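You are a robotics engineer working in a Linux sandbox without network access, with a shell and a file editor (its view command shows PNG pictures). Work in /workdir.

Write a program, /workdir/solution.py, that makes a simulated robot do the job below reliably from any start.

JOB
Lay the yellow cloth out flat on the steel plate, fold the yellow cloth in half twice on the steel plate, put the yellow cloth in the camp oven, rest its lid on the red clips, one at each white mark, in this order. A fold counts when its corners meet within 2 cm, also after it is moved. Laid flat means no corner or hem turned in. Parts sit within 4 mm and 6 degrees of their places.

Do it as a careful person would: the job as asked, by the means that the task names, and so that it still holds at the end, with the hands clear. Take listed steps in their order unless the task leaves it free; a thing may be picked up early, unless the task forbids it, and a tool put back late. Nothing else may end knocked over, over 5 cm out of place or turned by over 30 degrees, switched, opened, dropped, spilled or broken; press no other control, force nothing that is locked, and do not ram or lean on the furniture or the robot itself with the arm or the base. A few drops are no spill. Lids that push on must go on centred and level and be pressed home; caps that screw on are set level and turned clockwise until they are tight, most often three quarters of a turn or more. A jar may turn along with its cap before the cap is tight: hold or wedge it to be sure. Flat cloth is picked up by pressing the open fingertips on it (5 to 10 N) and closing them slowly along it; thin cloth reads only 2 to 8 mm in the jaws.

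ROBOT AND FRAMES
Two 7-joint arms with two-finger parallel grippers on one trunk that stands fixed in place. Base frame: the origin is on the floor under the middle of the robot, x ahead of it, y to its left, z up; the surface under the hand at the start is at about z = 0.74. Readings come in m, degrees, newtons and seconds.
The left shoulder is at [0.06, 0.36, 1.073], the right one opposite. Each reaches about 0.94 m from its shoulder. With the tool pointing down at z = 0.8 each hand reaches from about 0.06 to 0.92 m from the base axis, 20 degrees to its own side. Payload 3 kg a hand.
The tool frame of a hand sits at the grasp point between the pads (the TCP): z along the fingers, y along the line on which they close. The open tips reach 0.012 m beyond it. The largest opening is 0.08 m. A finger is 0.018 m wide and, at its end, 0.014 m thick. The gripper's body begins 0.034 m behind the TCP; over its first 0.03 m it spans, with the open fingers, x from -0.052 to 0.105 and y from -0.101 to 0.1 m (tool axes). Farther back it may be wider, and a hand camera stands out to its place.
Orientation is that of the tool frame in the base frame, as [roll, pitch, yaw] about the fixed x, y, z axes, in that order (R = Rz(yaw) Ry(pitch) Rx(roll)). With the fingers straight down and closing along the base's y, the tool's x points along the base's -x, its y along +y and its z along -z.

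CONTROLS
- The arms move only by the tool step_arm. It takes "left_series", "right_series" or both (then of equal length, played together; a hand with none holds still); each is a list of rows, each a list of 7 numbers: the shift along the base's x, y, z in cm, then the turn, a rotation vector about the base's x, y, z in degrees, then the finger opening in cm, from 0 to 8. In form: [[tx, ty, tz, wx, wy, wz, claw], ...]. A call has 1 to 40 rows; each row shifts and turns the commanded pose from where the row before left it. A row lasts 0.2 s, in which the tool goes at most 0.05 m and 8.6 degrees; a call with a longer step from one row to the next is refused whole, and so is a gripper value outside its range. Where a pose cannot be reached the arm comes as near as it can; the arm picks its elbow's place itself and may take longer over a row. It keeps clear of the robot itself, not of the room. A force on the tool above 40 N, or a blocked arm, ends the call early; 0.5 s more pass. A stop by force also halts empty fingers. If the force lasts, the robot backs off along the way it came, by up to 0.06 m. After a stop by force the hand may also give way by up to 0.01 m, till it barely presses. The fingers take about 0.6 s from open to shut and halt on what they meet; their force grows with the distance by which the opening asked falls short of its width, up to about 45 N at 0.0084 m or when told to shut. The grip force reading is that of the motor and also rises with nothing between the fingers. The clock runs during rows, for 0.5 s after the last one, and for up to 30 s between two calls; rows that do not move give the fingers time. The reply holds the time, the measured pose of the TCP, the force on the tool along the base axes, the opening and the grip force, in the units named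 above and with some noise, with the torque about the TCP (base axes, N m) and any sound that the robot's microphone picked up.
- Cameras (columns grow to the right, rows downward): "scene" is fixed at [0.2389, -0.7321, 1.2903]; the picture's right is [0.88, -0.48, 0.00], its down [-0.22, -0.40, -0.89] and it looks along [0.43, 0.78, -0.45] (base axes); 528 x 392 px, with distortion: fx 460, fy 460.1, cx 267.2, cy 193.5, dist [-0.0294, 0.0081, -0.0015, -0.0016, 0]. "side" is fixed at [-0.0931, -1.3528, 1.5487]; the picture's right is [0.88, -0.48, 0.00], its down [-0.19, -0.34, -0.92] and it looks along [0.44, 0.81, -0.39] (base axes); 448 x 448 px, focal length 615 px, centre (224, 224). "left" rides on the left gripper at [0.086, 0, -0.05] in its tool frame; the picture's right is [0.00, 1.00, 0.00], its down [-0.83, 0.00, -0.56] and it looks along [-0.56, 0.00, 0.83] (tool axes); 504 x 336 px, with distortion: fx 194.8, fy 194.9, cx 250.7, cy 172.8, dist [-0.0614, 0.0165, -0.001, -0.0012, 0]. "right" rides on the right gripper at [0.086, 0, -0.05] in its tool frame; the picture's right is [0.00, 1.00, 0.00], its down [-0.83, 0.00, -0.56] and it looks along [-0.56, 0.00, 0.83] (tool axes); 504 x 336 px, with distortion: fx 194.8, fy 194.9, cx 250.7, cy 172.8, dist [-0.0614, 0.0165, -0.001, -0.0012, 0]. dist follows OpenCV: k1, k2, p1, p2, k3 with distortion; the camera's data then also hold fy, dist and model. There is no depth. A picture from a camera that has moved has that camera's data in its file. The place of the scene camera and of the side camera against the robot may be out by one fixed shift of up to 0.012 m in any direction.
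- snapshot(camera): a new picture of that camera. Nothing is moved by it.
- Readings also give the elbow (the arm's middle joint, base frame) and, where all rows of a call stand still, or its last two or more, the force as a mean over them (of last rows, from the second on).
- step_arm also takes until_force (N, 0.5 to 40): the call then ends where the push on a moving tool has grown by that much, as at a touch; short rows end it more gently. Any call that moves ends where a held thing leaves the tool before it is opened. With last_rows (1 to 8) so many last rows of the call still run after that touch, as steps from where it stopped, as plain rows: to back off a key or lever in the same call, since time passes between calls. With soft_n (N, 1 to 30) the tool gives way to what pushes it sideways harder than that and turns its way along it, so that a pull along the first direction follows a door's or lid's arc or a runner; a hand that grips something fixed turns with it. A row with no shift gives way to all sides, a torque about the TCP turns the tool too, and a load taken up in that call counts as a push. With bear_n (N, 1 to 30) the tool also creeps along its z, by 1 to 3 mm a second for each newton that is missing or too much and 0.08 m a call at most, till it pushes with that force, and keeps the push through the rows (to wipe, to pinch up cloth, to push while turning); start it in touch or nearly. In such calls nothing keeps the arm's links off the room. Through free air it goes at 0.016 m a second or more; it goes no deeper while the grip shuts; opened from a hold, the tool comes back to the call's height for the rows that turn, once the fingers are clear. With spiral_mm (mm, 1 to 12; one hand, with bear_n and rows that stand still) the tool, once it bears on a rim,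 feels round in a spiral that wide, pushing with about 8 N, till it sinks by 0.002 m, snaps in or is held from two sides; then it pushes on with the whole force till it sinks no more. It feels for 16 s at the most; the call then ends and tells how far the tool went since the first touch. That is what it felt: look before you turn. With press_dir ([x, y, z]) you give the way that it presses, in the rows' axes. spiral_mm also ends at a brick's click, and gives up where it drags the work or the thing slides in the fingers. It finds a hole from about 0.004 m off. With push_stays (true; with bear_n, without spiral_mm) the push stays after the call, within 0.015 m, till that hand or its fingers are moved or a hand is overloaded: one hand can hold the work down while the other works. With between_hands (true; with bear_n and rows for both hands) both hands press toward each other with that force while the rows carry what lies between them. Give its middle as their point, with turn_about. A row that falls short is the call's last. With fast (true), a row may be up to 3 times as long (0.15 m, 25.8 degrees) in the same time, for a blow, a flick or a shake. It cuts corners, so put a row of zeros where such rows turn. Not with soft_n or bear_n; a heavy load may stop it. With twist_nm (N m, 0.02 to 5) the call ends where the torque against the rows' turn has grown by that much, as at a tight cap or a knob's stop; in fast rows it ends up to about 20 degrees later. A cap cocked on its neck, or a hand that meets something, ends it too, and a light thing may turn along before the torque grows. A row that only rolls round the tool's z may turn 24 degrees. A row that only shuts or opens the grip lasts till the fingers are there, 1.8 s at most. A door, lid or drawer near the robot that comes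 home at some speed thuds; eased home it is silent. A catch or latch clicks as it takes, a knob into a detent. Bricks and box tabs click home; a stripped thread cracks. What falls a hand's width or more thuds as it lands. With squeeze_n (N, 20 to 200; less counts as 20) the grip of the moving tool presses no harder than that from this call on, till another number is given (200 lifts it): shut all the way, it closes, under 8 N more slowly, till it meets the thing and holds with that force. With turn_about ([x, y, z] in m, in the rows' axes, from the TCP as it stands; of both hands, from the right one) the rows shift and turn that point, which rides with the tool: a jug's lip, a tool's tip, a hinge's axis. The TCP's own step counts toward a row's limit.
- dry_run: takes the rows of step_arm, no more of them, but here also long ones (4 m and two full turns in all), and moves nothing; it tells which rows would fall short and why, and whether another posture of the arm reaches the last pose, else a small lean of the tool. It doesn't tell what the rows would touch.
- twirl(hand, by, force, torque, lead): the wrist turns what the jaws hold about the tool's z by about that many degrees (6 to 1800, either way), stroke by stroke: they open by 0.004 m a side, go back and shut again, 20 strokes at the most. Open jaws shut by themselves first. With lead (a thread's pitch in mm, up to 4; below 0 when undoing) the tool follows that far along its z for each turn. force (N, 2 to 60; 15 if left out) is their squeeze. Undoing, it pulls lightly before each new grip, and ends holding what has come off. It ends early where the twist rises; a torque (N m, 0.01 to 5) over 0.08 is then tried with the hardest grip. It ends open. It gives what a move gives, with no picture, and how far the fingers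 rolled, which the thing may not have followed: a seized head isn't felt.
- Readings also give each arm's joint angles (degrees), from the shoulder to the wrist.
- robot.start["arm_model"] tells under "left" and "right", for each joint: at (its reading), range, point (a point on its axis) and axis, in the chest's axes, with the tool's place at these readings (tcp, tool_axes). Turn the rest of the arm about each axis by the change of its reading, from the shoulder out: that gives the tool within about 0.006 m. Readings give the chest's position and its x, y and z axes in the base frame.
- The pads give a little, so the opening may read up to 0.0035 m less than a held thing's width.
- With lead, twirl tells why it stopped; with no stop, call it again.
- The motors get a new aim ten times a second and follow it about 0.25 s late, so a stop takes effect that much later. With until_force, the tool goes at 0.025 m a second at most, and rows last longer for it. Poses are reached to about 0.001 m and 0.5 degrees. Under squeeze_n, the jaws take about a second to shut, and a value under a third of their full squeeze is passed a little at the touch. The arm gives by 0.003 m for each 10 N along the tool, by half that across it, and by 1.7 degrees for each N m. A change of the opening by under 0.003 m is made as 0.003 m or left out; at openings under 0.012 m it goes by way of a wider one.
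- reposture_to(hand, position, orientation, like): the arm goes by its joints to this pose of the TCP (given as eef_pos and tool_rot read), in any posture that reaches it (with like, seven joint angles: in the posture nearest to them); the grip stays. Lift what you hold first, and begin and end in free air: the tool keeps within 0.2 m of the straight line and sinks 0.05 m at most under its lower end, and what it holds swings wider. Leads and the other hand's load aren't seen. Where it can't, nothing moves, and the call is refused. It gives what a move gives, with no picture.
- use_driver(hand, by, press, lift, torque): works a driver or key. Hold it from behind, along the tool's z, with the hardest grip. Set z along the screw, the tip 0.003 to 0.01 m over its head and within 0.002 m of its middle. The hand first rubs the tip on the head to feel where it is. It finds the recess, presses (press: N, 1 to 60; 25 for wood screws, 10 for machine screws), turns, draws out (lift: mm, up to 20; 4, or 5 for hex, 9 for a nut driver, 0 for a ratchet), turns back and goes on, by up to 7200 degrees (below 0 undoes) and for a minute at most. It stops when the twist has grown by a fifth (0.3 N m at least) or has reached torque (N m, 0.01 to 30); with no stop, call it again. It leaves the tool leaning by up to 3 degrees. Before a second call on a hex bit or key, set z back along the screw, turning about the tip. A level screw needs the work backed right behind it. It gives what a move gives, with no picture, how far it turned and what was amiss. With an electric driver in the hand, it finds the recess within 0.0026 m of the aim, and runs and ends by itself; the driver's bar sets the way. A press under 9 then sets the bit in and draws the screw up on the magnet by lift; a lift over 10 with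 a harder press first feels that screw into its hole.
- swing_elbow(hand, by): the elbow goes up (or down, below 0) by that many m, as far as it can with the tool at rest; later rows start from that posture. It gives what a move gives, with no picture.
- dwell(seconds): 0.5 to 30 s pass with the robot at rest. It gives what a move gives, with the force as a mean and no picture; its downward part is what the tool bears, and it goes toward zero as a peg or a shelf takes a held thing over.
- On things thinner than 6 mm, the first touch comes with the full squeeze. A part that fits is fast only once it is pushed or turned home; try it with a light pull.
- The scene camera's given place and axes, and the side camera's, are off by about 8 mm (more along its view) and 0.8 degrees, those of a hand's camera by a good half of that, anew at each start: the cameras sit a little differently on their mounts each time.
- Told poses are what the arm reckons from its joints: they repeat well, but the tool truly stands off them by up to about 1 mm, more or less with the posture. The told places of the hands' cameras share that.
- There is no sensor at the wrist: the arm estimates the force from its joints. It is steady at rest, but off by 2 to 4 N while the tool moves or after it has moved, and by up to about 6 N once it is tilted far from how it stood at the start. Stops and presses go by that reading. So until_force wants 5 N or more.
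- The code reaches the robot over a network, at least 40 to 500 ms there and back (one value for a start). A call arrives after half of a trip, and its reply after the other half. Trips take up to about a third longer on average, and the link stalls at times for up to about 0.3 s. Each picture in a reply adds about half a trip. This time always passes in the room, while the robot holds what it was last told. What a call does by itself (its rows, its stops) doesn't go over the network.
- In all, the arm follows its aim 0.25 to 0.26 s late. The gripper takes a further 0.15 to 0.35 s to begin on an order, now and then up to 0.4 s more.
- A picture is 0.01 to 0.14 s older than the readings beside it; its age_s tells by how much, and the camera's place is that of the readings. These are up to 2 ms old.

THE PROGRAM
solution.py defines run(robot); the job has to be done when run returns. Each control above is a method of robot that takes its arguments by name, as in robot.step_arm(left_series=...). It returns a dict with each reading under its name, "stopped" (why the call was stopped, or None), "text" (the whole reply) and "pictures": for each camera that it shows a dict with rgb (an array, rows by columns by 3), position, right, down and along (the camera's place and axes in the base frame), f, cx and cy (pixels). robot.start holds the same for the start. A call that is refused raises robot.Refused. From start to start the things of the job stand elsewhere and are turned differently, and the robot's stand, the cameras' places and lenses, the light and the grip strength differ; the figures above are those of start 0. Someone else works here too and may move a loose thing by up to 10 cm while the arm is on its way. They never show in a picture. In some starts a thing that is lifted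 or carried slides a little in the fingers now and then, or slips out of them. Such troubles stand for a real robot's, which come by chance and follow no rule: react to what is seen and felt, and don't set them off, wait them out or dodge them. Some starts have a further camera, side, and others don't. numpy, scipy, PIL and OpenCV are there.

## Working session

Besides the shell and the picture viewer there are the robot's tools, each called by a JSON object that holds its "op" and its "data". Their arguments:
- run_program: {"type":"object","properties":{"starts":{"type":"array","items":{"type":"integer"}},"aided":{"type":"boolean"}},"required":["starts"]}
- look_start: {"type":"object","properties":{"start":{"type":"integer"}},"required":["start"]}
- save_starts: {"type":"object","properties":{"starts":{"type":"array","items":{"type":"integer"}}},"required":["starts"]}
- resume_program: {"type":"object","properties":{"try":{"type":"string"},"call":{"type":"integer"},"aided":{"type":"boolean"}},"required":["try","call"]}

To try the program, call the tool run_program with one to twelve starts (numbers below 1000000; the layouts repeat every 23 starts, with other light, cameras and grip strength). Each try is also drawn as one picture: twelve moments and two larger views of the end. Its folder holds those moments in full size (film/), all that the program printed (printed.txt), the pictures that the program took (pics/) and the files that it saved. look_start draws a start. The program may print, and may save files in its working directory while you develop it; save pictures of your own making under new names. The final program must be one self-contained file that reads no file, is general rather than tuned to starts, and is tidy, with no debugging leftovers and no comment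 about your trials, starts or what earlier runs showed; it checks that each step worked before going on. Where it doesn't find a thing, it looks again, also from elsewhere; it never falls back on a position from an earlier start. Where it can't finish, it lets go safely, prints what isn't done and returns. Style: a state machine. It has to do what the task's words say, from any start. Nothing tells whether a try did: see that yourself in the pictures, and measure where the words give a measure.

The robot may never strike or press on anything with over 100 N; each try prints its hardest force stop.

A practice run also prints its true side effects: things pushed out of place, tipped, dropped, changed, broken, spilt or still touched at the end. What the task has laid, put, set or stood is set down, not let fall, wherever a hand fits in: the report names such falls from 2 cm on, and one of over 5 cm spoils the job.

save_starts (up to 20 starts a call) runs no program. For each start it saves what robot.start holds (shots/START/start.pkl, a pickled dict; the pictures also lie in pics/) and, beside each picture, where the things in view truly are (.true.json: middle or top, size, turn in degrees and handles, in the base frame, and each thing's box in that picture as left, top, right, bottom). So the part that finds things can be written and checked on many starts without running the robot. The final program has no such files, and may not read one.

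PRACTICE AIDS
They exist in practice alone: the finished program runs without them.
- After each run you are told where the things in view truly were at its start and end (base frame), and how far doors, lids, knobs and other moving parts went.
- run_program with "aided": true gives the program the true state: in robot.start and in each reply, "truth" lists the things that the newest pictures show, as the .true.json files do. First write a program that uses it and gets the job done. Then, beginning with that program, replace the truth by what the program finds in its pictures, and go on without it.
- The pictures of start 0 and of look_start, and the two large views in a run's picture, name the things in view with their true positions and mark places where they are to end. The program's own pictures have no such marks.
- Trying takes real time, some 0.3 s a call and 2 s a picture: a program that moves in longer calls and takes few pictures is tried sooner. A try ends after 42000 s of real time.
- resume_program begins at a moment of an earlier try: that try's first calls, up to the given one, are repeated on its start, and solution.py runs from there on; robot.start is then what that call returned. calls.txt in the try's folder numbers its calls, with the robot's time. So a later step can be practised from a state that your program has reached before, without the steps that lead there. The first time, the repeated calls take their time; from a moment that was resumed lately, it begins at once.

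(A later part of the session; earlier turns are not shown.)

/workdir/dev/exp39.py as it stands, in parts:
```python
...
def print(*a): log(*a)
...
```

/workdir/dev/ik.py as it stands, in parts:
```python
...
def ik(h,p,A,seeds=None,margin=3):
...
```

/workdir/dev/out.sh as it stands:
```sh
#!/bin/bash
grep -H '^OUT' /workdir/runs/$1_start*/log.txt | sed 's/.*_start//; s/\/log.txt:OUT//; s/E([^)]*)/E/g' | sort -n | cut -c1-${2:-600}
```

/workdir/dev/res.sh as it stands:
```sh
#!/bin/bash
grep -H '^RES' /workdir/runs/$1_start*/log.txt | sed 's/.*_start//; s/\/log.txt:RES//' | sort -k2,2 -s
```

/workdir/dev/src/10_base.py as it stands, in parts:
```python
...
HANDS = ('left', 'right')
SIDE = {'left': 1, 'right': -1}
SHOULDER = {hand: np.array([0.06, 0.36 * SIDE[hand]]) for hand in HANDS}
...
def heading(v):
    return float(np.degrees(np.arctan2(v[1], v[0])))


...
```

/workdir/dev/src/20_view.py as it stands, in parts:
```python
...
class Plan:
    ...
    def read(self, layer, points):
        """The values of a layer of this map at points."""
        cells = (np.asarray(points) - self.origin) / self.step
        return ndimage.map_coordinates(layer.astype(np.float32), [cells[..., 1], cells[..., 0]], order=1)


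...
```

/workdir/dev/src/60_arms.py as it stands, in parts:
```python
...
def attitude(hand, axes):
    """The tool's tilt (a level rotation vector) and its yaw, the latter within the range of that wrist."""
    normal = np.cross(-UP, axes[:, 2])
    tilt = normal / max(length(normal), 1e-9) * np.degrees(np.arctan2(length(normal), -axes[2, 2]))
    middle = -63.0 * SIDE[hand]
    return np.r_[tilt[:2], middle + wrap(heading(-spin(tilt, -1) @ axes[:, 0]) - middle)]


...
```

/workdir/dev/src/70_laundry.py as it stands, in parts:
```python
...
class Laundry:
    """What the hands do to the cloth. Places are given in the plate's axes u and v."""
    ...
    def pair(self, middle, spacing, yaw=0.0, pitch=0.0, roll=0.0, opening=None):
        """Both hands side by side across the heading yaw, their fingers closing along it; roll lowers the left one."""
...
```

{"op": "run_program", "data": {"starts": [12,13,14,15,16,17,18,19,20,21,22,23], "aided": true}}

```text
start 12: the program ran to its end; ended at 420 s after 229 calls; force stops 0; side effects: none; picture: runs/125_start12/film.png
truly, at the start (base frame, m): yellow cloth middle [0.676, 0.537, 0.759], its own corners [[0.672, 0.545, 0.741], [0.682, 0.451, 0.746], [0.697, 0.455, 0.763], [0.602, 0.611, 0.741]], 29% lying open; steel plate top [0.765, 0.085, 0.74], turned -90.0 degrees; oven top [0.817, -0.255, 0.766], turned -98.0 degrees; camp oven middle [0.817, -0.255, 0.786], turned -98.0 degrees; rim clip middle [0.587, -0.128, 0.76], turned -86.0 degrees; rim clip middle [0.591, -0.182, 0.76], turned -86.0 degrees; rim clip middle [0.595, -0.236, 0.76], turned -86.0 degrees; rim clip middle [0.599, -0.289, 0.76], turned -86.0 degrees; rim clip middle [0.603, -0.343, 0.76], turned -86.0 degrees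; camp oven lid middle [0.934, 0.462, 0.766], turned -73.0 degrees; clip board middle [0.595, -0.236, 0.752], turned -86.0 degrees
truly, at the end (base frame, m): yellow cloth middle [0.665, 0.136, 0.744], its own corners [[0.582, 0.089, 0.747], [0.591, 0.086, 0.749], [0.598, 0.075, 0.741], [0.584, 0.088, 0.741]], 27% lying open; steel plate top [0.765, 0.085, 0.74], turned -90.0 degrees; oven top [0.817, -0.255, 0.766], turned -98.0 degrees; camp oven middle [0.817, -0.255, 0.786], turned -98.0 degrees; rim clip middle [0.587, -0.128, 0.76], turned -86.0 degrees; rim clip middle [0.591, -0.182, 0.76], turned -86.0 degrees; rim clip middle [0.595, -0.236, 0.76], turned -86.0 degrees; rim clip middle [0.599, -0.289, 0.76], turned -86.0 degrees; rim clip middle [0.603, -0.343, 0.76], turned -86.0 degrees; camp oven lid middle [0.934, 0.462, 0.766], turned -73.0 degrees; clip board middle [0.595, -0.236, 0.752], turned -86.0 degrees

start 13: the program ran to its end; ended at 401 s after 215 calls; force stops 0; side effects: none; picture: runs/125_start13/film.png
truly, at the start (base frame, m): yellow cloth middle [0.676, 0.537, 0.759], its own corners [[0.672, 0.545, 0.741], [0.682, 0.451, 0.746], [0.697, 0.455, 0.763], [0.602, 0.611, 0.741]], 29% lying open; steel plate top [0.765, 0.085, 0.74], turned -90.0 degrees; oven top [0.81, -0.257, 0.766], turned -94.0 degrees; camp oven middle [0.81, -0.257, 0.786], turned -94.0 degrees; rim clip middle [0.605, -0.111, 0.76], turned -90.0 degrees; rim clip middle [0.605, -0.165, 0.76], turned -90.0 degrees; rim clip middle [0.605, -0.219, 0.76], turned -90.0 degrees; rim clip middle [0.605, -0.273, 0.76], turned -90.0 degrees; rim clip middle [0.605, -0.327, 0.76], turned -90.0 degrees; camp oven lid middle [0.943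, 0.469, 0.766], turned -90.0 degrees; clip board middle [0.605, -0.219, 0.752], turned -90.0 degrees
truly, at the end (base frame, m): yellow cloth middle [0.678, 0.126, 0.744], its own corners [[0.617, 0.052, 0.744], [0.625, 0.056, 0.741], [0.618, 0.057, 0.742], [0.615, 0.054, 0.743]], 27% lying open; steel plate top [0.765, 0.085, 0.74], turned -90.0 degrees; oven top [0.81, -0.257, 0.766], turned -94.0 degrees; camp oven middle [0.81, -0.257, 0.786], turned -94.0 degrees; rim clip middle [0.605, -0.111, 0.76], turned -90.0 degrees; rim clip middle [0.605, -0.165, 0.76], turned -90.0 degrees; rim clip middle [0.605, -0.219, 0.76], turned -90.0 degrees; rim clip middle [0.605, -0.273, 0.76], turned -90.0 degrees; rim clip middle [0.605, -0.327, 0.76], turned -90.0 degrees; camp oven lid middle [0.943, 0.469, 0.766], turned -90.0 degrees; clip board middle [0.605, -0.219, 0.752], turned -90.0 degrees

start 14: the program ran to its end; ended at 573 s after 300 calls; force stops 0; side effects: none; picture: runs/125_start14/film.png
truly, at the start (base frame, m): yellow cloth middle [0.676, 0.537, 0.759], its own corners [[0.672, 0.545, 0.741], [0.682, 0.451, 0.746], [0.697, 0.455, 0.763], [0.602, 0.611, 0.741]], 29% lying open; steel plate top [0.765, 0.085, 0.74], turned -90.0 degrees; oven top [0.819, -0.235, 0.766], turned -89.0 degrees; camp oven middle [0.819, -0.235, 0.786], turned -89.0 degrees; rim clip middle [0.623, -0.123, 0.76], turned -93.0 degrees; rim clip middle [0.62, -0.176, 0.76], turned -93.0 degrees; rim clip middle [0.617, -0.23, 0.76], turned -93.0 degrees; rim clip middle [0.615, -0.284, 0.76], turned -93.0 degrees; rim clip middle [0.612, -0.338, 0.76], turned -93.0 degrees; camp oven lid middle [0.929, 0.455, 0.766], turned -92.0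 degrees; clip board middle [0.617, -0.23, 0.752], turned -93.0 degrees
truly, at the end (base frame, m): yellow cloth middle [0.663, 0.128, 0.745], its own corners [[0.597, 0.061, 0.746], [0.583, 0.082, 0.744], [0.589, 0.07, 0.741], [0.604, 0.06, 0.741]], 26% lying open; steel plate top [0.765, 0.085, 0.74], turned -90.0 degrees; oven top [0.819, -0.235, 0.766], turned -89.0 degrees; camp oven middle [0.819, -0.235, 0.786], turned -89.0 degrees; rim clip middle [0.623, -0.123, 0.76], turned -93.0 degrees; rim clip middle [0.62, -0.176, 0.76], turned -93.0 degrees; rim clip middle [0.617, -0.23, 0.76], turned -93.0 degrees; rim clip middle [0.615, -0.284, 0.76], turned -93.0 degrees; rim clip middle [0.612, -0.338, 0.76], turned -93.0 degrees; camp oven lid middle [0.929, 0.455, 0.766], turned -92.0 degrees; clip board middle [0.617, -0.23, 0.752], turned -93.0 degrees

start 15: the program ran to its end; ended at 366 s after 208 calls; force stops 0; side effects: none; picture: runs/125_start15/film.png
truly, at the start (base frame, m): yellow cloth middle [0.676, 0.537, 0.759], its own corners [[0.672, 0.545, 0.741], [0.682, 0.451, 0.746], [0.697, 0.455, 0.763], [0.602, 0.611, 0.741]], 29% lying open; steel plate top [0.765, 0.085, 0.74], turned -90.0 degrees; oven top [0.831, -0.201, 0.766], turned -82.0 degrees; camp oven middle [0.831, -0.201, 0.786], turned -82.0 degrees; rim clip middle [0.615, -0.111, 0.76], turned -86.0 degrees; rim clip middle [0.618, -0.165, 0.76], turned -86.0 degrees; rim clip middle [0.622, -0.218, 0.76], turned -86.0 degrees; rim clip middle [0.626, -0.272, 0.76], turned -86.0 degrees; rim clip middle [0.63, -0.326, 0.76], turned -86.0 degrees; camp oven lid middle [0.917, 0.45, 0.766], turned -80.0 degrees; clip board middle [0.622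, -0.218, 0.752], turned -86.0 degrees
truly, at the end (base frame, m): yellow cloth middle [0.663, 0.134, 0.744], its own corners [[0.603, 0.071, 0.741], [0.602, 0.074, 0.743], [0.578, 0.08, 0.741], [0.589, 0.077, 0.745]], 28% lying open; steel plate top [0.765, 0.085, 0.74], turned -90.0 degrees; oven top [0.831, -0.201, 0.766], turned -82.0 degrees; camp oven middle [0.831, -0.201, 0.786], turned -82.0 degrees; rim clip middle [0.615, -0.111, 0.76], turned -86.0 degrees; rim clip middle [0.618, -0.165, 0.76], turned -86.0 degrees; rim clip middle [0.622, -0.218, 0.76], turned -86.0 degrees; rim clip middle [0.626, -0.272, 0.76], turned -86.0 degrees; rim clip middle [0.63, -0.326, 0.76], turned -86.0 degrees; camp oven lid middle [0.917, 0.45, 0.766], turned -80.0 degrees; clip board middle [0.622, -0.218, 0.752], turned -86.0 degrees

start 16: the program ran to its end; ended at 442 s after 203 calls; force stops 0; side effects: none; picture: runs/125_start16/film.png
truly, at the start (base frame, m): yellow cloth middle [0.676, 0.537, 0.759], its own corners [[0.672, 0.545, 0.741], [0.682, 0.451, 0.746], [0.697, 0.455, 0.763], [0.602, 0.611, 0.741]], 29% lying open; steel plate top [0.765, 0.085, 0.74], turned -90.0 degrees; oven top [0.821, -0.274, 0.766], turned -89.0 degrees; camp oven middle [0.821, -0.274, 0.786], turned -89.0 degrees; rim clip middle [0.62, -0.116, 0.76], turned -88.0 degrees; rim clip middle [0.622, -0.17, 0.76], turned -88.0 degrees; rim clip middle [0.624, -0.224, 0.76], turned -88.0 degrees; rim clip middle [0.626, -0.278, 0.76], turned -88.0 degrees; rim clip middle [0.628, -0.332, 0.76], turned -88.0 degrees; camp oven lid middle [0.933, 0.465, 0.766], turned -87.0 degrees; clip board middle [0.624, -0.224, 0.752], turned -88.0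 degrees
truly, at the end (base frame, m): yellow cloth middle [0.683, 0.126, 0.745], its own corners [[0.633, 0.051, 0.741], [0.634, 0.056, 0.743], [0.62, 0.053, 0.741], [0.624, 0.052, 0.747]], 27% lying open; steel plate top [0.765, 0.085, 0.74], turned -90.0 degrees; oven top [0.821, -0.274, 0.766], turned -89.0 degrees; camp oven middle [0.821, -0.274, 0.786], turned -89.0 degrees; rim clip middle [0.62, -0.116, 0.76], turned -88.0 degrees; rim clip middle [0.622, -0.17, 0.76], turned -88.0 degrees; rim clip middle [0.624, -0.224, 0.76], turned -88.0 degrees; rim clip middle [0.626, -0.278, 0.76], turned -88.0 degrees; rim clip middle [0.628, -0.332, 0.76], turned -88.0 degrees; camp oven lid middle [0.933, 0.465, 0.766], turned -87.0 degrees; clip board middle [0.624, -0.224, 0.752], turned -88.0 degrees

start 17: the program ran to its end; ended at 397 s after 199 calls; force stops 0; side effects: none; picture: runs/125_start17/film.png
truly, at the start (base frame, m): yellow cloth middle [0.676, 0.537, 0.759], its own corners [[0.672, 0.545, 0.741], [0.682, 0.451, 0.746], [0.697, 0.455, 0.763], [0.602, 0.611, 0.741]], 29% lying open; steel plate top [0.765, 0.085, 0.74], turned -90.0 degrees; oven top [0.828, -0.233, 0.766], turned -83.0 degrees; camp oven middle [0.828, -0.233, 0.786], turned -83.0 degrees; rim clip middle [0.603, -0.116, 0.76], turned -84.0 degrees; rim clip middle [0.609, -0.17, 0.76], turned -84.0 degrees; rim clip middle [0.615, -0.223, 0.76], turned -84.0 degrees; rim clip middle [0.621, -0.277, 0.76], turned -84.0 degrees; rim clip middle [0.627, -0.331, 0.76], turned -84.0 degrees; camp oven lid middle [0.952, 0.46, 0.766], turned -106.0 degrees; clip board middle [0.615, -0.223, 0.752], turned -84.0 degrees
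truly, at the end (base frame, m): yellow cloth middle [0.675, 0.121, 0.746], its own corners [[0.623, 0.045, 0.741], [0.606, 0.06, 0.742], [0.621, 0.052, 0.742], [0.621, 0.048, 0.748]], 26% lying open; steel plate top [0.765, 0.085, 0.74], turned -90.0 degrees; oven top [0.828, -0.233, 0.766], turned -83.0 degrees; camp oven middle [0.828, -0.233, 0.786], turned -83.0 degrees; rim clip middle [0.603, -0.116, 0.76], turned -84.0 degrees; rim clip middle [0.609, -0.17, 0.76], turned -84.0 degrees; rim clip middle [0.615, -0.223, 0.76], turned -84.0 degrees; rim clip middle [0.621, -0.277, 0.76], turned -84.0 degrees; rim clip middle [0.627, -0.331, 0.76], turned -84.0 degrees; camp oven lid middle [0.952, 0.46, 0.766], turned -106.0 degrees; clip board middle [0.615, -0.223, 0.752], turned -84.0 degrees

start 18: the program ran to its end; ended at 409 s after 207 calls; force stops 0; side effects: none; picture: runs/125_start18/film.png
truly, at the start (base frame, m): yellow cloth middle [0.676, 0.537, 0.759], its own corners [[0.672, 0.545, 0.741], [0.682, 0.451, 0.746], [0.697, 0.455, 0.763], [0.602, 0.611, 0.741]], 29% lying open; steel plate top [0.765, 0.085, 0.74], turned -90.0 degrees; oven top [0.819, -0.227, 0.766], turned -99.0 degrees; camp oven middle [0.819, -0.227, 0.786], turned -99.0 degrees; rim clip middle [0.599, -0.128, 0.76], turned -90.0 degrees; rim clip middle [0.598, -0.182, 0.76], turned -90.0 degrees; rim clip middle [0.598, -0.236, 0.76], turned -90.0 degrees; rim clip middle [0.598, -0.29, 0.76], turned -90.0 degrees; rim clip middle [0.598, -0.344, 0.76], turned -90.0 degrees; camp oven lid middle [0.933, 0.456, 0.766], turned -83.0 degrees; clip board middle [0.598, -0.236, 0.752], turned -90.0 degrees
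truly, at the end (base frame, m): yellow cloth middle [0.682, 0.121, 0.745], its own corners [[0.634, 0.045, 0.741], [0.63, 0.051, 0.742], [0.625, 0.044, 0.743], [0.626, 0.045, 0.748]], 26% lying open; steel plate top [0.765, 0.085, 0.74], turned -90.0 degrees; oven top [0.819, -0.227, 0.766], turned -99.0 degrees; camp oven middle [0.819, -0.227, 0.786], turned -99.0 degrees; rim clip middle [0.599, -0.128, 0.76], turned -90.0 degrees; rim clip middle [0.598, -0.182, 0.76], turned -90.0 degrees; rim clip middle [0.598, -0.236, 0.76], turned -90.0 degrees; rim clip middle [0.598, -0.29, 0.76], turned -90.0 degrees; rim clip middle [0.598, -0.344, 0.76], turned -90.0 degrees; camp oven lid middle [0.933, 0.456, 0.766], turned -83.0 degrees; clip board middle [0.598, -0.236, 0.752], turned -90.0 degrees

start 19: the program ran to its end; ended at 425 s after 207 calls; force stops 0; side effects: none; picture: runs/125_start19/film.png
truly, at the start (base frame, m): yellow cloth middle [0.676, 0.537, 0.759], its own corners [[0.672, 0.545, 0.741], [0.682, 0.451, 0.746], [0.697, 0.455, 0.763], [0.602, 0.611, 0.741]], 29% lying open; steel plate top [0.765, 0.085, 0.74], turned -90.0 degrees; oven top [0.843, -0.197, 0.766], turned -85.0 degrees; camp oven middle [0.843, -0.197, 0.786], turned -85.0 degrees; rim clip middle [0.621, -0.13, 0.76], turned -96.0 degrees; rim clip middle [0.615, -0.184, 0.76], turned -96.0 degrees; rim clip middle [0.609, -0.238, 0.76], turned -96.0 degrees; rim clip middle [0.603, -0.291, 0.76], turned -96.0 degrees; rim clip middle [0.597, -0.345, 0.76], turned -96.0 degrees; camp oven lid middle [0.91, 0.46, 0.766], turned -97.0 degrees; clip board middle [0.609, -0.238, 0.752], turned -96.0 degrees
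truly, at the end (base frame, m): yellow cloth middle [0.664, 0.133, 0.745], its own corners [[0.602, 0.072, 0.741], [0.601, 0.079, 0.742], [0.587, 0.071, 0.741], [0.594, 0.069, 0.75]], 27% lying open; steel plate top [0.765, 0.085, 0.74], turned -90.0 degrees; oven top [0.843, -0.197, 0.766], turned -85.0 degrees; camp oven middle [0.843, -0.197, 0.786], turned -85.0 degrees; rim clip middle [0.621, -0.13, 0.76], turned -96.0 degrees; rim clip middle [0.615, -0.184, 0.76], turned -96.0 degrees; rim clip middle [0.609, -0.238, 0.76], turned -96.0 degrees; rim clip middle [0.603, -0.291, 0.76], turned -96.0 degrees; rim clip middle [0.597, -0.345, 0.76], turned -96.0 degrees; camp oven lid middle [0.91, 0.46, 0.766], turned -97.0 degrees; clip board middle [0.609, -0.238, 0.752], turned -96.0 degrees

start 20: the program ran to its end; ended at 624 s after 381 calls; force stops 0; side effects: none; picture: runs/125_start20/film.png
truly, at the start (base frame, m): yellow cloth middle [0.676, 0.537, 0.759], its own corners [[0.671, 0.546, 0.741], [0.682, 0.451, 0.746], [0.697, 0.456, 0.763], [0.602, 0.611, 0.741]], 29% lying open; steel plate top [0.765, 0.085, 0.74], turned -90.0 degrees; oven top [0.816, -0.201, 0.766], turned -81.0 degrees; camp oven middle [0.816, -0.201, 0.786], turned -81.0 degrees; rim clip middle [0.605, -0.128, 0.76], turned -89.0 degrees; rim clip middle [0.605, -0.182, 0.76], turned -89.0 degrees; rim clip middle [0.606, -0.236, 0.76], turned -89.0 degrees; rim clip middle [0.607, -0.29, 0.76], turned -89.0 degrees; rim clip middle [0.608, -0.344, 0.76], turned -89.0 degrees; camp oven lid middle [0.924, 0.457, 0.766], turned -85.0 degrees; clip board middle [0.606, -0.236, 0.752], turned -89.0 degrees
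truly, at the end (base frame, m): yellow cloth middle [0.661, 0.135, 0.744], its own corners [[0.598, 0.072, 0.741], [0.589, 0.078, 0.744], [0.579, 0.084, 0.742], [0.582, 0.089, 0.741]], 27% lying open; steel plate top [0.765, 0.085, 0.74], turned -90.0 degrees; oven top [0.816, -0.201, 0.766], turned -81.0 degrees; camp oven middle [0.816, -0.201, 0.786], turned -81.0 degrees; rim clip middle [0.605, -0.128, 0.76], turned -89.0 degrees; rim clip middle [0.605, -0.182, 0.76], turned -89.0 degrees; rim clip middle [0.606, -0.236, 0.76], turned -89.0 degrees; rim clip middle [0.607, -0.29, 0.76], turned -89.0 degrees; rim clip middle [0.608, -0.344, 0.76], turned -89.0 degrees; camp oven lid middle [0.924, 0.457, 0.766], turned -85.0 degrees; clip board middle [0.606, -0.236, 0.752], turned -89.0 degrees

start 21: the program ran to its end; ended at 460 s after 240 calls; force stops 0; side effects: none; picture: runs/125_start21/film.png
truly, at the start (base frame, m): yellow cloth middle [0.676, 0.537, 0.759], its own corners [[0.671, 0.546, 0.741], [0.682, 0.451, 0.746], [0.697, 0.456, 0.763], [0.602, 0.611, 0.741]], 29% lying open; steel plate top [0.765, 0.085, 0.74], turned -90.0 degrees; oven top [0.805, -0.227, 0.766], turned -91.0 degrees; camp oven middle [0.805, -0.227, 0.786], turned -91.0 degrees; rim clip middle [0.615, -0.127, 0.76], turned -93.0 degrees; rim clip middle [0.612, -0.181, 0.76], turned -93.0 degrees; rim clip middle [0.609, -0.235, 0.76], turned -93.0 degrees; rim clip middle [0.607, -0.289, 0.76], turned -93.0 degrees; rim clip middle [0.604, -0.342, 0.76], turned -93.0 degrees; camp oven lid middle [0.949, 0.467, 0.766], turned -82.0 degrees; clip board middle [0.609, -0.235, 0.752], turned -93.0 degrees
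truly, at the end (base frame, m): yellow cloth middle [0.664, 0.132, 0.745], its own corners [[0.6, 0.069, 0.741], [0.595, 0.076, 0.742], [0.593, 0.071, 0.743], [0.598, 0.072, 0.761]], 26% lying open; steel plate top [0.765, 0.085, 0.74], turned -90.0 degrees; oven top [0.805, -0.227, 0.766], turned -91.0 degrees; camp oven middle [0.805, -0.227, 0.786], turned -91.0 degrees; rim clip middle [0.615, -0.127, 0.76], turned -93.0 degrees; rim clip middle [0.612, -0.181, 0.76], turned -93.0 degrees; rim clip middle [0.609, -0.235, 0.76], turned -93.0 degrees; rim clip middle [0.607, -0.289, 0.76], turned -93.0 degrees; rim clip middle [0.604, -0.342, 0.76], turned -93.0 degrees; camp oven lid middle [0.949, 0.467, 0.766], turned -82.0 degrees; clip board middle [0.609, -0.235, 0.752], turned -93.0 degrees

start 22: the program ran to its end; ended at 343 s after 191 calls; force stops 0; side effects: none; picture: runs/125_start22/film.png
truly, at the start (base frame, m): yellow cloth middle [0.676, 0.537, 0.759], its own corners [[0.672, 0.545, 0.741], [0.682, 0.451, 0.746], [0.697, 0.455, 0.763], [0.602, 0.611, 0.741]], 29% lying open; steel plate top [0.765, 0.085, 0.74], turned -90.0 degrees; oven top [0.825, -0.282, 0.766], turned -104.0 degrees; camp oven middle [0.825, -0.282, 0.786], turned -104.0 degrees; rim clip middle [0.597, -0.129, 0.76], turned -90.0 degrees; rim clip middle [0.597, -0.183, 0.76], turned -90.0 degrees; rim clip middle [0.597, -0.237, 0.76], turned -90.0 degrees; rim clip middle [0.597, -0.291, 0.76], turned -90.0 degrees; rim clip middle [0.597, -0.345, 0.76], turned -90.0 degrees; camp oven lid middle [0.906, 0.435, 0.766], turned -86.0 degrees; clip board middle [0.597, -0.237, 0.752], turned -90.0 degrees
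truly, at the end (base frame, m): yellow cloth middle [0.664, 0.13, 0.745], its own corners [[0.6, 0.067, 0.741], [0.599, 0.073, 0.742], [0.592, 0.068, 0.743], [0.592, 0.069, 0.746]], 26% lying open; steel plate top [0.765, 0.085, 0.74], turned -90.0 degrees; oven top [0.825, -0.282, 0.766], turned -104.0 degrees; camp oven middle [0.825, -0.282, 0.786], turned -104.0 degrees; rim clip middle [0.597, -0.129, 0.76], turned -90.0 degrees; rim clip middle [0.597, -0.183, 0.76], turned -90.0 degrees; rim clip middle [0.597, -0.237, 0.76], turned -90.0 degrees; rim clip middle [0.597, -0.291, 0.76], turned -90.0 degrees; rim clip middle [0.597, -0.345, 0.76], turned -90.0 degrees; camp oven lid middle [0.906, 0.435, 0.766], turned -86.0 degrees; clip board middle [0.597, -0.237, 0.752], turned -90.0 degrees

start 23: the program ran to its end; ended at 516 s after 291 calls; force stops 0; side effects: none; picture: runs/125_start23/film.png
truly, at the start (base frame, m): yellow cloth middle [0.676, 0.537, 0.759], its own corners [[0.672, 0.545, 0.741], [0.682, 0.451, 0.746], [0.697, 0.455, 0.763], [0.602, 0.611, 0.741]], 29% lying open; steel plate top [0.765, 0.085, 0.74], turned -90.0 degrees; oven top [0.825, -0.208, 0.766], turned -99.0 degrees; camp oven middle [0.825, -0.208, 0.786], turned -99.0 degrees; rim clip middle [0.591, -0.112, 0.76], turned -87.0 degrees; rim clip middle [0.594, -0.166, 0.76], turned -87.0 degrees; rim clip middle [0.597, -0.22, 0.76], turned -87.0 degrees; rim clip middle [0.6, -0.274, 0.76], turned -87.0 degrees; rim clip middle [0.603, -0.328, 0.76], turned -87.0 degrees; camp oven lid middle [0.945, 0.444, 0.766], turned -88.0 degrees; clip board middle [0.597, -0.22, 0.752], turned -87.0 degrees
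truly, at the end (base frame, m): yellow cloth middle [0.666, 0.132, 0.744], its own corners [[0.595, 0.072, 0.743], [0.601, 0.074, 0.742], [0.603, 0.067, 0.741], [0.596, 0.072, 0.744]], 26% lying open; steel plate top [0.765, 0.085, 0.74], turned -90.0 degrees; oven top [0.825, -0.208, 0.766], turned -99.0 degrees; camp oven middle [0.825, -0.208, 0.786], turned -99.0 degrees; rim clip middle [0.591, -0.112, 0.76], turned -87.0 degrees; rim clip middle [0.594, -0.166, 0.76], turned -87.0 degrees; rim clip middle [0.597, -0.22, 0.76], turned -87.0 degrees; rim clip middle [0.6, -0.274, 0.76], turned -87.0 degrees; rim clip middle [0.603, -0.328, 0.76], turned -87.0 degrees; camp oven lid middle [0.945, 0.444, 0.766], turned -88.0 degrees; clip board middle [0.597, -0.22, 0.752], turned -87.0 degrees
```

```bash
cd /workdir/dev; ./res.sh 125; ./out.sh 125 260
```

```text
12 plain72 lo 35 S(-2 -3)(-4 -3) c+1/-2 3[19 20 21 23] 2[24 20 21 27] 0[29 20 21 33] w4.8/3.6 laid(-12 8)(-17 12)(-15 12) end[22](145 143)(-7 11)(-16 14)(-14 13)
14 plain72 hi 44 S(-12 -2)(-3 1) c+2/+2 3[19 18 22 23] 2[24 20 26 28] 0[35 22 25 35] w4.6/4.2 laid(-13 3)(-25 25)(-15 10) end[31](150 141)(-7 1)(-21 22)(-15 10)
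16 plain72 lo 35 S(-2 -2)(-6 -3) c+3/+0 3[19 20 23 22] 2[24 24 28 28] 0[29 28 34 35] w3.9/4.3 laid(-6 0)(-12 4)(1 4) end[14](144 142)(-9 1)(-13 2)(1 5)
18 plain72 hi 44 S(-3 -1)(-7 -1) c+2/+1 3[20 20 23 23] 2[25 25 28 28] 0[27 27 32 31] w5.0/3.7 laid(-13 4)(-13 3)(-4 8) end[11](142 141)(-8 0)(-9 -1)(-4 6)
20 plain72 lo 35 S(-2 -5)(-5 1) c+0/-2 3[20 20 23 23] 2[24 21 24 26] 0[23 16 24 32] w3.6/4.3 laid(-11 7)(-20 12)(-16 17) end[23](145 140)(-9 6)(-19 12)(-16 17)
22 plain72 hi 44 S(-4 -1)(-7 -2) c+0/-1 3[21 21 23 24] 2[25 25 28 29] 0[31 31 31 32] w3.6/4.5 laid(-11 3)(-9 2)(-2 6) end[10](139 138)(-8 2)(-8 1)(-1 6)
13 soft72 lo 44 S(-3 1)(-1 1) c-0/+1 2.8[21 20 25 25] 0[29 29 31 31] w3.2/4.6 laid(-13 -1)(-11 1)(-6 3) end[10](143 144)(-8 -4)(-10 -2)(-7 1)
15 soft72 hi 35 S(-1 -6)(-2 1) c+1/-1 2.8[21 21 22 21] 0[27 25 28 27] w3.4/4.2 laid(-18 7)(-25 9)(-1 4) end[27](145 138)(-14 6)(-25 9)(-1 3)
17 soft72 lo 44 S(-5 4)(-5 -1) c-2/-1 2.8[21 20 24 25] 0[30 29 29 42] w3.2/5.0 laid(-26 16)(-19 19)(-17 16) end[23](140 141)(-2 3)(-2 7)(-17 15)
19 soft72 hi 35 S(-5 -2)(-5 0) c-0/-1 2.8[20 21 24 24] 0[35 29 27 27] w4.2/4.5 laid(-13 -2)(-15 -1)(-1 7) end[16](143 142)(-8 -3)(-15 -1)(-1 7)
21 soft72 lo 44 S(-2 -6)(-8 2) c+2/-0 2.8[21 21 24 23] 0[29 28 29 28] w3.1/5.5 laid(-4 3)(-7 1)(-5 6) end[20](138 140)(-2 3)(-7 2)(-5 7)
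23 soft72 hi 35 S(-3 1)(-9 -1) c-1/-1 2.8[21 19 24 25] 0[30 28 31 32] w3.6/4.5 laid(-12 6)(-8 5)(-2 7) end[10](142 140)(-7 5)(-8 5)(-2 7)
12 0.32 h 0.63 s-42 0.63 d115 0.76 o171 0.81 s72 0.82 o199 1.04 sm 1.05 E F1[5 5]2.0/2.0
13 0.32 h 0.64 s12 0.63 d97 0.66 s-98 0.67 o173 1.07 sm 1.07 E F1[3]2.0/2.0
14 0.33 h 0.64 s-42 0.64 d115 0.76 o174 0.93 sm 0.93 s75 0.92 d181 0.95 s18 0.94 o194 1.05 sm 1.06 E F1[3 12]1.9/2.0
15 0.33 h 0.61 s12 0.60 d109 0.84 s18 0.79 o197 1.02 sm 1.03 E F1[5 7]2.1/2.3
16 0.33 h 0.65 s18 0.63 d109 0.89 s18 0.86 o195 1.06 sm 1.07 E F1[7 7]2.0/2.0
17 0.33 h 0.71 d153 1.05 s6 1.05 o195 1.00 sm 1.06 E F1[5 7]2.9/4.7
18 0.33 h 0.63 s12 0.63 d100 0.78 o163 1.02 sm 1.05 E F1[5 7]1.9/2.2
19 0.33 h 0.62 s18 0.61 d83 0.80 o192 1.00 sm 1.05 E 1.05 E F1[5 8]2.1/2.1
20 0.32 h 0.69 d98 0.84 s6 0.83 o193 1.06 sm 1.06 E 1.06 E 1.07 E s76 0.98 s24 0.92 d198 0.96 s12 0.95 o194 1.06 sm 1.06 E F1[5 5]1.8/2.2
21 0.32 h 0.62 d107 0.81 s0 0.81 o191 1.03 sm 1.03 E 1.03 E 1.03 E F1[8 17]2.0/2.0
22 0.32 h 0.60 d84 0.80 o192 1.05 sm 1.04 E F1[4 7]2.2/2.2
23 0.32 h 0.63 d107 0.81 s6 0.81 o193 0.96 sm 0.96 s-105 0.94 d193 0.97 s18 0.95 o195 0.97 sm 1.07 E F1[4 9]2.0/2.0
```

```bash
cd /workdir/dev; cat ik.py; for s in 12 13 14 15 16 17 18 19 20 21 22 23; do t=$(grep -B3 '^FOLD2' ../runs/125_start$s/log.txt | grep '^look' | tail -1 | awk '{print $5}'); echo -n "$s t=$t: "; grep -n snapshot ../runs/125_start$s/calls.txt | awk -v t=$t '{for(i=1;i<=NF;i++) if($i+0>t-0.01 && $i+0<t+1.2 && i>1 && $i ~ /\./) {print; exit}}'; done; head -5 ../runs/125_start13/calls.txt
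```

```text
exec(open('/workdir/dev/lib.py').read())
S0=pickle.load(open('/workdir/shots/0/start.pkl','rb'))
AM=S0['arm_model']
for m in AM.values():
    if isinstance(m,dict) and 'at' in m: m['joints']=[{k:m[k][i] for k in ('at','range','point','axis')} for i in range(7)]
def fk(h,q):
    m=AM[h]; R=np.eye(3); t=np.zeros(3); J=[]
    for j,a in zip(m['joints'],q):
        ax=R@np.array(j['axis']); p=R@np.array(j['point'])+t; J.append((ax,p))
        Q=Rotation.from_rotvec(ax*np.radians(a-j['at'])).as_matrix(); R=Q@R; t=Q@(t-p)+p
    return R@np.array(m['tcp'])+t+[0,0,1.0731], R@np.array(m['tool_axes']).T, J
def ik(h,p,A,seeds=None,margin=3):
    rg=np.array([j['range'] for j in AM[h]['joints']],float); lo,hi=rg[:,0]+margin,rg[:,1]-margin
    lo[3]=max(lo[3],28)
    def res(q):
        x,R,_=fk(h,q); return np.r_[(x-p)*1000,Rotation.from_matrix(R@A.T).as_rotvec(degrees=True)*3]
    def jac(q):
        x,R,J=fk(h,q); return np.array([np.r_[np.cross(ax,x-[0,0,1.0731]-pp)*1000*np.pi/180,ax*3] for ax,pp in J]).T
    best=None
    inward=-SIDE[h]*heading(p[:2]-SHOULDER[h]); roll=inward+SIDE[h]*attitude(h,A)[2]
    for s in seeds or [[inward-o,45,o,70,0,50,np.clip(roll,-200,110)] for o in (0,40,-40)]:
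        r=least_squares(res,np.clip(s,lo+.1,hi-.1),jac,bounds=(lo,hi),max_nfev=60)
        if best is None or r.cost<best.cost: best=r
        if r.cost<0.01: break
    return np.sqrt(2*best.cost),best.x
def truth(s,name):
    d=json.load(open('/workdir/shots/%d/pics/000_scene.true.json'%s)); d=d if isinstance(d,list) else d['things']
    return [t for t in d if t['name']==name]
12 t=350.4: 199:199 350.5 s snapshot
13 t=326.4: 186:186 326.5 s snapshot
14 t=506.1: 270:270 506.5 s snapshot
15 t=304.3: 179:179 304.4 s snapshot
16 t=366.9: 173:173 367.4 s snapshot
17 t=329.8: 170:170 330.0 s snapshot
18 t=333.1: 177:177 333.4 s snapshot
19 t=352.7: 178:178 353.1 s snapshot
20 t=558.0: 350:350 558.1 s snapshot
21 t=381.6: 211:211 381.9 s snapshot
22 t=285.6: 161:161 285.7 s snapshot
23 t=453.3: 262:262 453.4 s snapshot
1 1.4 s step_arm
2 2.7 s step_arm
3 2.8 s snapshot
4 5.0 s step_arm
5 5.1 s snapshot
```

```bash
cd /workdir/dev; cat > /tmp/k.py <<'E'
exec(open('/workdir/dev/ik.py').read())
L=Laundry(None,None); L.outward=True
for y in (0.08,0.13):
  for h in HANDS:
    for out in (15,45):
        q=None; line=[]
        for pitch in (0,15,30,45,60,75,90):
            P=L.pair(np.array([0.545,y,0.745]),0.09,0,pitch)[h]
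            if q is None:
                inward=-SIDE[h]*heading(P.place[:2]-SHOULDER[h]); q=np.array([inward-out,20,out,110,0,50,inward+SIDE[h]*attitude(h,P.axes)[2]])
            e,q=ik(h,P.place,P.axes,[q]); line.append('%d:%s%s'%(pitch,' '.join('%.0f'%a for a in q[[2,4,5,6]]),'' if e<1 else ' E%.0f'%e))
        print(y,h[0],out,' | '.join(line))
E
python3 /tmp/k.py; grep -A3 'STEP hang' ../runs/124_start0/log.txt | sed -n 5,9p | cut -c1-150
```

```text
0.08 l 15 0:-15 68 27 -123 | 15:-19 102 18 -154 | 30:-14 148 13 -206 E4 | 45:-60 161 45 -158 | 60:-61 161 37 -147 E36 | 75:-61 161 25 -148 E72 | 90:-60 161 13 -149 E107
0.08 l 45 0:22 25 11 -95 | 15:14 98 1 -162 | 30:6 138 7 -206 E19 | 45:-60 161 45 -158 | 60:-61 161 37 -147 E36 | 75:-61 161 25 -148 E72 | 90:-60 161 13 -149 E107
0.08 r 15 0:-12 62 26 -103 | 15:-19 91 15 -127 | 30:-21 140 6 -178 | 45:-53 158 21 -164 | 60:-62 161 19 -150 E21 | 75:-62 161 7 -148 E51 | 90:-62 161 -2 -151 E88
0.08 r 45 0:22 9 12 -69 | 15:16 32 -7 -89 | 30:14 28 -26 -87 E3 | 45:-34 -0 -30 -32 E20 | 60:-62 -0 -30 14 E28 | 75:-53 37 -30 -22 E29 | 90:-51 50 -30 -37 E55
0.13 l 15 0:-15 67 27 -128 | 15:-19 103 20 -161 | 30:-25 145 22 -203 E5 | 45:-56 161 46 -181 E2 | 60:-50 161 50 -206 E41 | 75:-53 161 60 -206 E78 | 90:-55 161 69 -206 E117
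0.13 l 45 0:26 19 10 -96 | 15:43 65 -15 -147 | 30:23 0 -30 -88 E11 | 45:24 0 -30 -94 E51 | 60:56 -8 -30 -168 E80 | 75:49 -34 -30 -157 E91 | 90:46 -49 -30 -154 E107
0.13 r 15 0:3 41 20 -85 | 15:7 47 -1 -95 | 30:3 22 -22 -73 | 45:-36 -0 -30 -27 E7 | 60:-62 -0 -30 11 E13 | 75:-52 44 -30 -31 E17 | 90:-51 55 -30 -45 E49
0.13 r 45 0:20 8 14 -63 | 15:10 10 -4 -64 | 30:-3 11 -21 -60 | 45:-36 -0 -30 -27 E7 | 60:-62 -0 -30 11 E13 | 75:-52 44 -30 -31 E17 | 90:-51 55 -30 -45 E49
--
STEP hang (659 70 778)(659 79 779)(663 73 779)(643 70 784) 0.08 0.918
  424.8 l(493 204 801) q34/2/14 y-93 w3.4 F(-0 -4 0) r(487 94 800) q19/15/12 y87 w4.2 F(-0 6 1)  
  427.9 l(701 192 767) q21/-7/25 y-93 w3.4 F(-1 -4 1) r(694 81 768) q12/8/28 y88 w4.2 F(0 6 1)  
STEP laid (585 73 741)(598 76 743)(598 70 741)(585 74 745) 0.21 0.78
```

```bash
cd /workdir/dev; ls; wc -l src/*.py; cat mk.sh; cat src/10_base.py
```

```text
arch.py
base0.py
base1.py
cam0.py
ctx.sh
ed.py
errs.sh
exp1.py
exp10.py
exp11.py
exp12.py
exp13.py
exp14.py
exp15.py
exp16.py
exp17.py
exp18.py
exp19.py
exp2.py
exp20.py
exp21.py
exp22.py
exp23.py
exp24.py
exp25.py
exp26.py
exp27.py
exp28.py
exp29.py
exp3.py
exp30.py
exp31.py
exp32.py
exp33.py
exp34.py
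exp35.py
exp36.py
exp37.py
exp38.py
exp39.py
exp4.py
exp5.py
exp6.py
exp7.py
exp8.py
exp9.py
f1.py
f2.py
folds.py
hp.py
hq.py
ik.py
lib.py
m023.pkl
mk.sh
mont.py
moved.py
out.sh
pics3.py
queue.txt
res.sh
ridge.py
seq.py
shows.py
side.py
src
src_old1
src_old2
src_old3
strip.py
t_cal.py
tail0.py
top.py
undefined.py
vars39.py
zoom.py
  104 src/10_base.py
  119 src/20_view.py
  108 src/30_plate.py
  236 src/40_cloth.py
  165 src/50_oven.py
  168 src/60_arms.py
  327 src/70_laundry.py
  196 src/75_fitter.py
  454 src/80_job.py
 1877 total
#!/bin/bash
cd /workdir/dev; cat src/*.py "$@" > ../solution.py; python3 -m py_compile ../solution.py && rm -rf ../__pycache__
"""Store a camp oven: spread and fold the cloth, put it in the oven, set the clips, rest the lid on them.

The job is a state machine (class Job). Everything is found in the pictures of the two hand
cameras, which are first calibrated on the edges of the steel plate. Lengths are in metres,
angles in degrees, finger openings in centimetres, all in the base frame.
"""
from collections import Counter
from contextlib import suppress
from dataclasses import dataclass
from itertools import product

import cv2
import numpy as np
from scipy import ndimage
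from scipy.optimize import least_squares
from scipy.spatial.transform import Rotation

HANDS = ('left', 'right')
SIDE = {'left': 1, 'right': -1}
SHOULDER = {hand: np.array([0.06, 0.36 * SIDE[hand]]) for hand in HANDS}
SURFACE_Z = 0.74                # rough height of the table, refined by the calibration
PLUMB_REACH = 0.78              # from a shoulder, with the fingers straight down
TIP = 0.012                     # fingertips beyond the TCP
UP = np.array([0.0, 0.0, 1.0])


class Trouble(Exception):
    """A step did not work out."""


class Slipped(Trouble):
    """A hand lost what it held."""


class Unseen(Trouble):
    """A thing is not in the picture."""


class Unreachable(Trouble):
    """An arm fell short of a pose."""


# ---------------------------------------------------------------- geometry

def unit(angle):
    return np.array([np.cos(np.radians(angle)), np.sin(np.radians(angle))])


def heading(v):
    return float(np.degrees(np.arctan2(v[1], v[0])))


def wrap(angle, period=360.0):
    return (angle + period / 2) % period - period / 2


def length(v):
    return float(np.linalg.norm(v))


def at(xy, z):
    """Points in the plane, given a height."""
    xy = np.asarray(xy, float)[..., :2]
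    return np.concatenate([xy, np.broadcast_to(np.asarray(z, float)[..., None], xy.shape[:-1] + (1,))], -1)


def ring(centre, radius, angles):
    """Points at these headings round a centre."""
    return centre + np.asarray(radius)[..., None] * np.moveaxis(unit(np.asarray(angles)), 0, -1)


def spin(axis, angle):
    return Rotation.from_rotvec(np.asarray(axis, float) * angle, degrees=True).as_matrix()


def tipped(toward, angle):
    """The turn that swings downward fingers toward a heading."""
    return spin(at(unit(toward - 90), 0), angle)


def tool(yaw=0.0, lean=0.0):
    """Fingers down with the camera on the side opposite to yaw; lean swings the fingers toward yaw."""
    return tipped(yaw, lean) @ spin(UP, yaw) @ np.diag([-1.0, 1.0, -1.0])


def fit_line(points):
    """Middle and direction of the line through points."""
    middle = points.mean(0)
    return middle, np.linalg.svd(points - middle, full_matrices=False)[2][0]


def crossing(a, u, b, v):
    """Where the lines a + s u and b + t v meet."""
    return a + u * np.linalg.solve(np.array([u, -v]).T, b - a)[0]


def disc(radius):
    return cv2.getStructuringElement(cv2.MORPH_ELLIPSE, (2 * radius + 1, 2 * radius + 1))


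def box_corners(x, y, z):
    return np.array([[a, b, c] for a in x for b in y for c in z])
```

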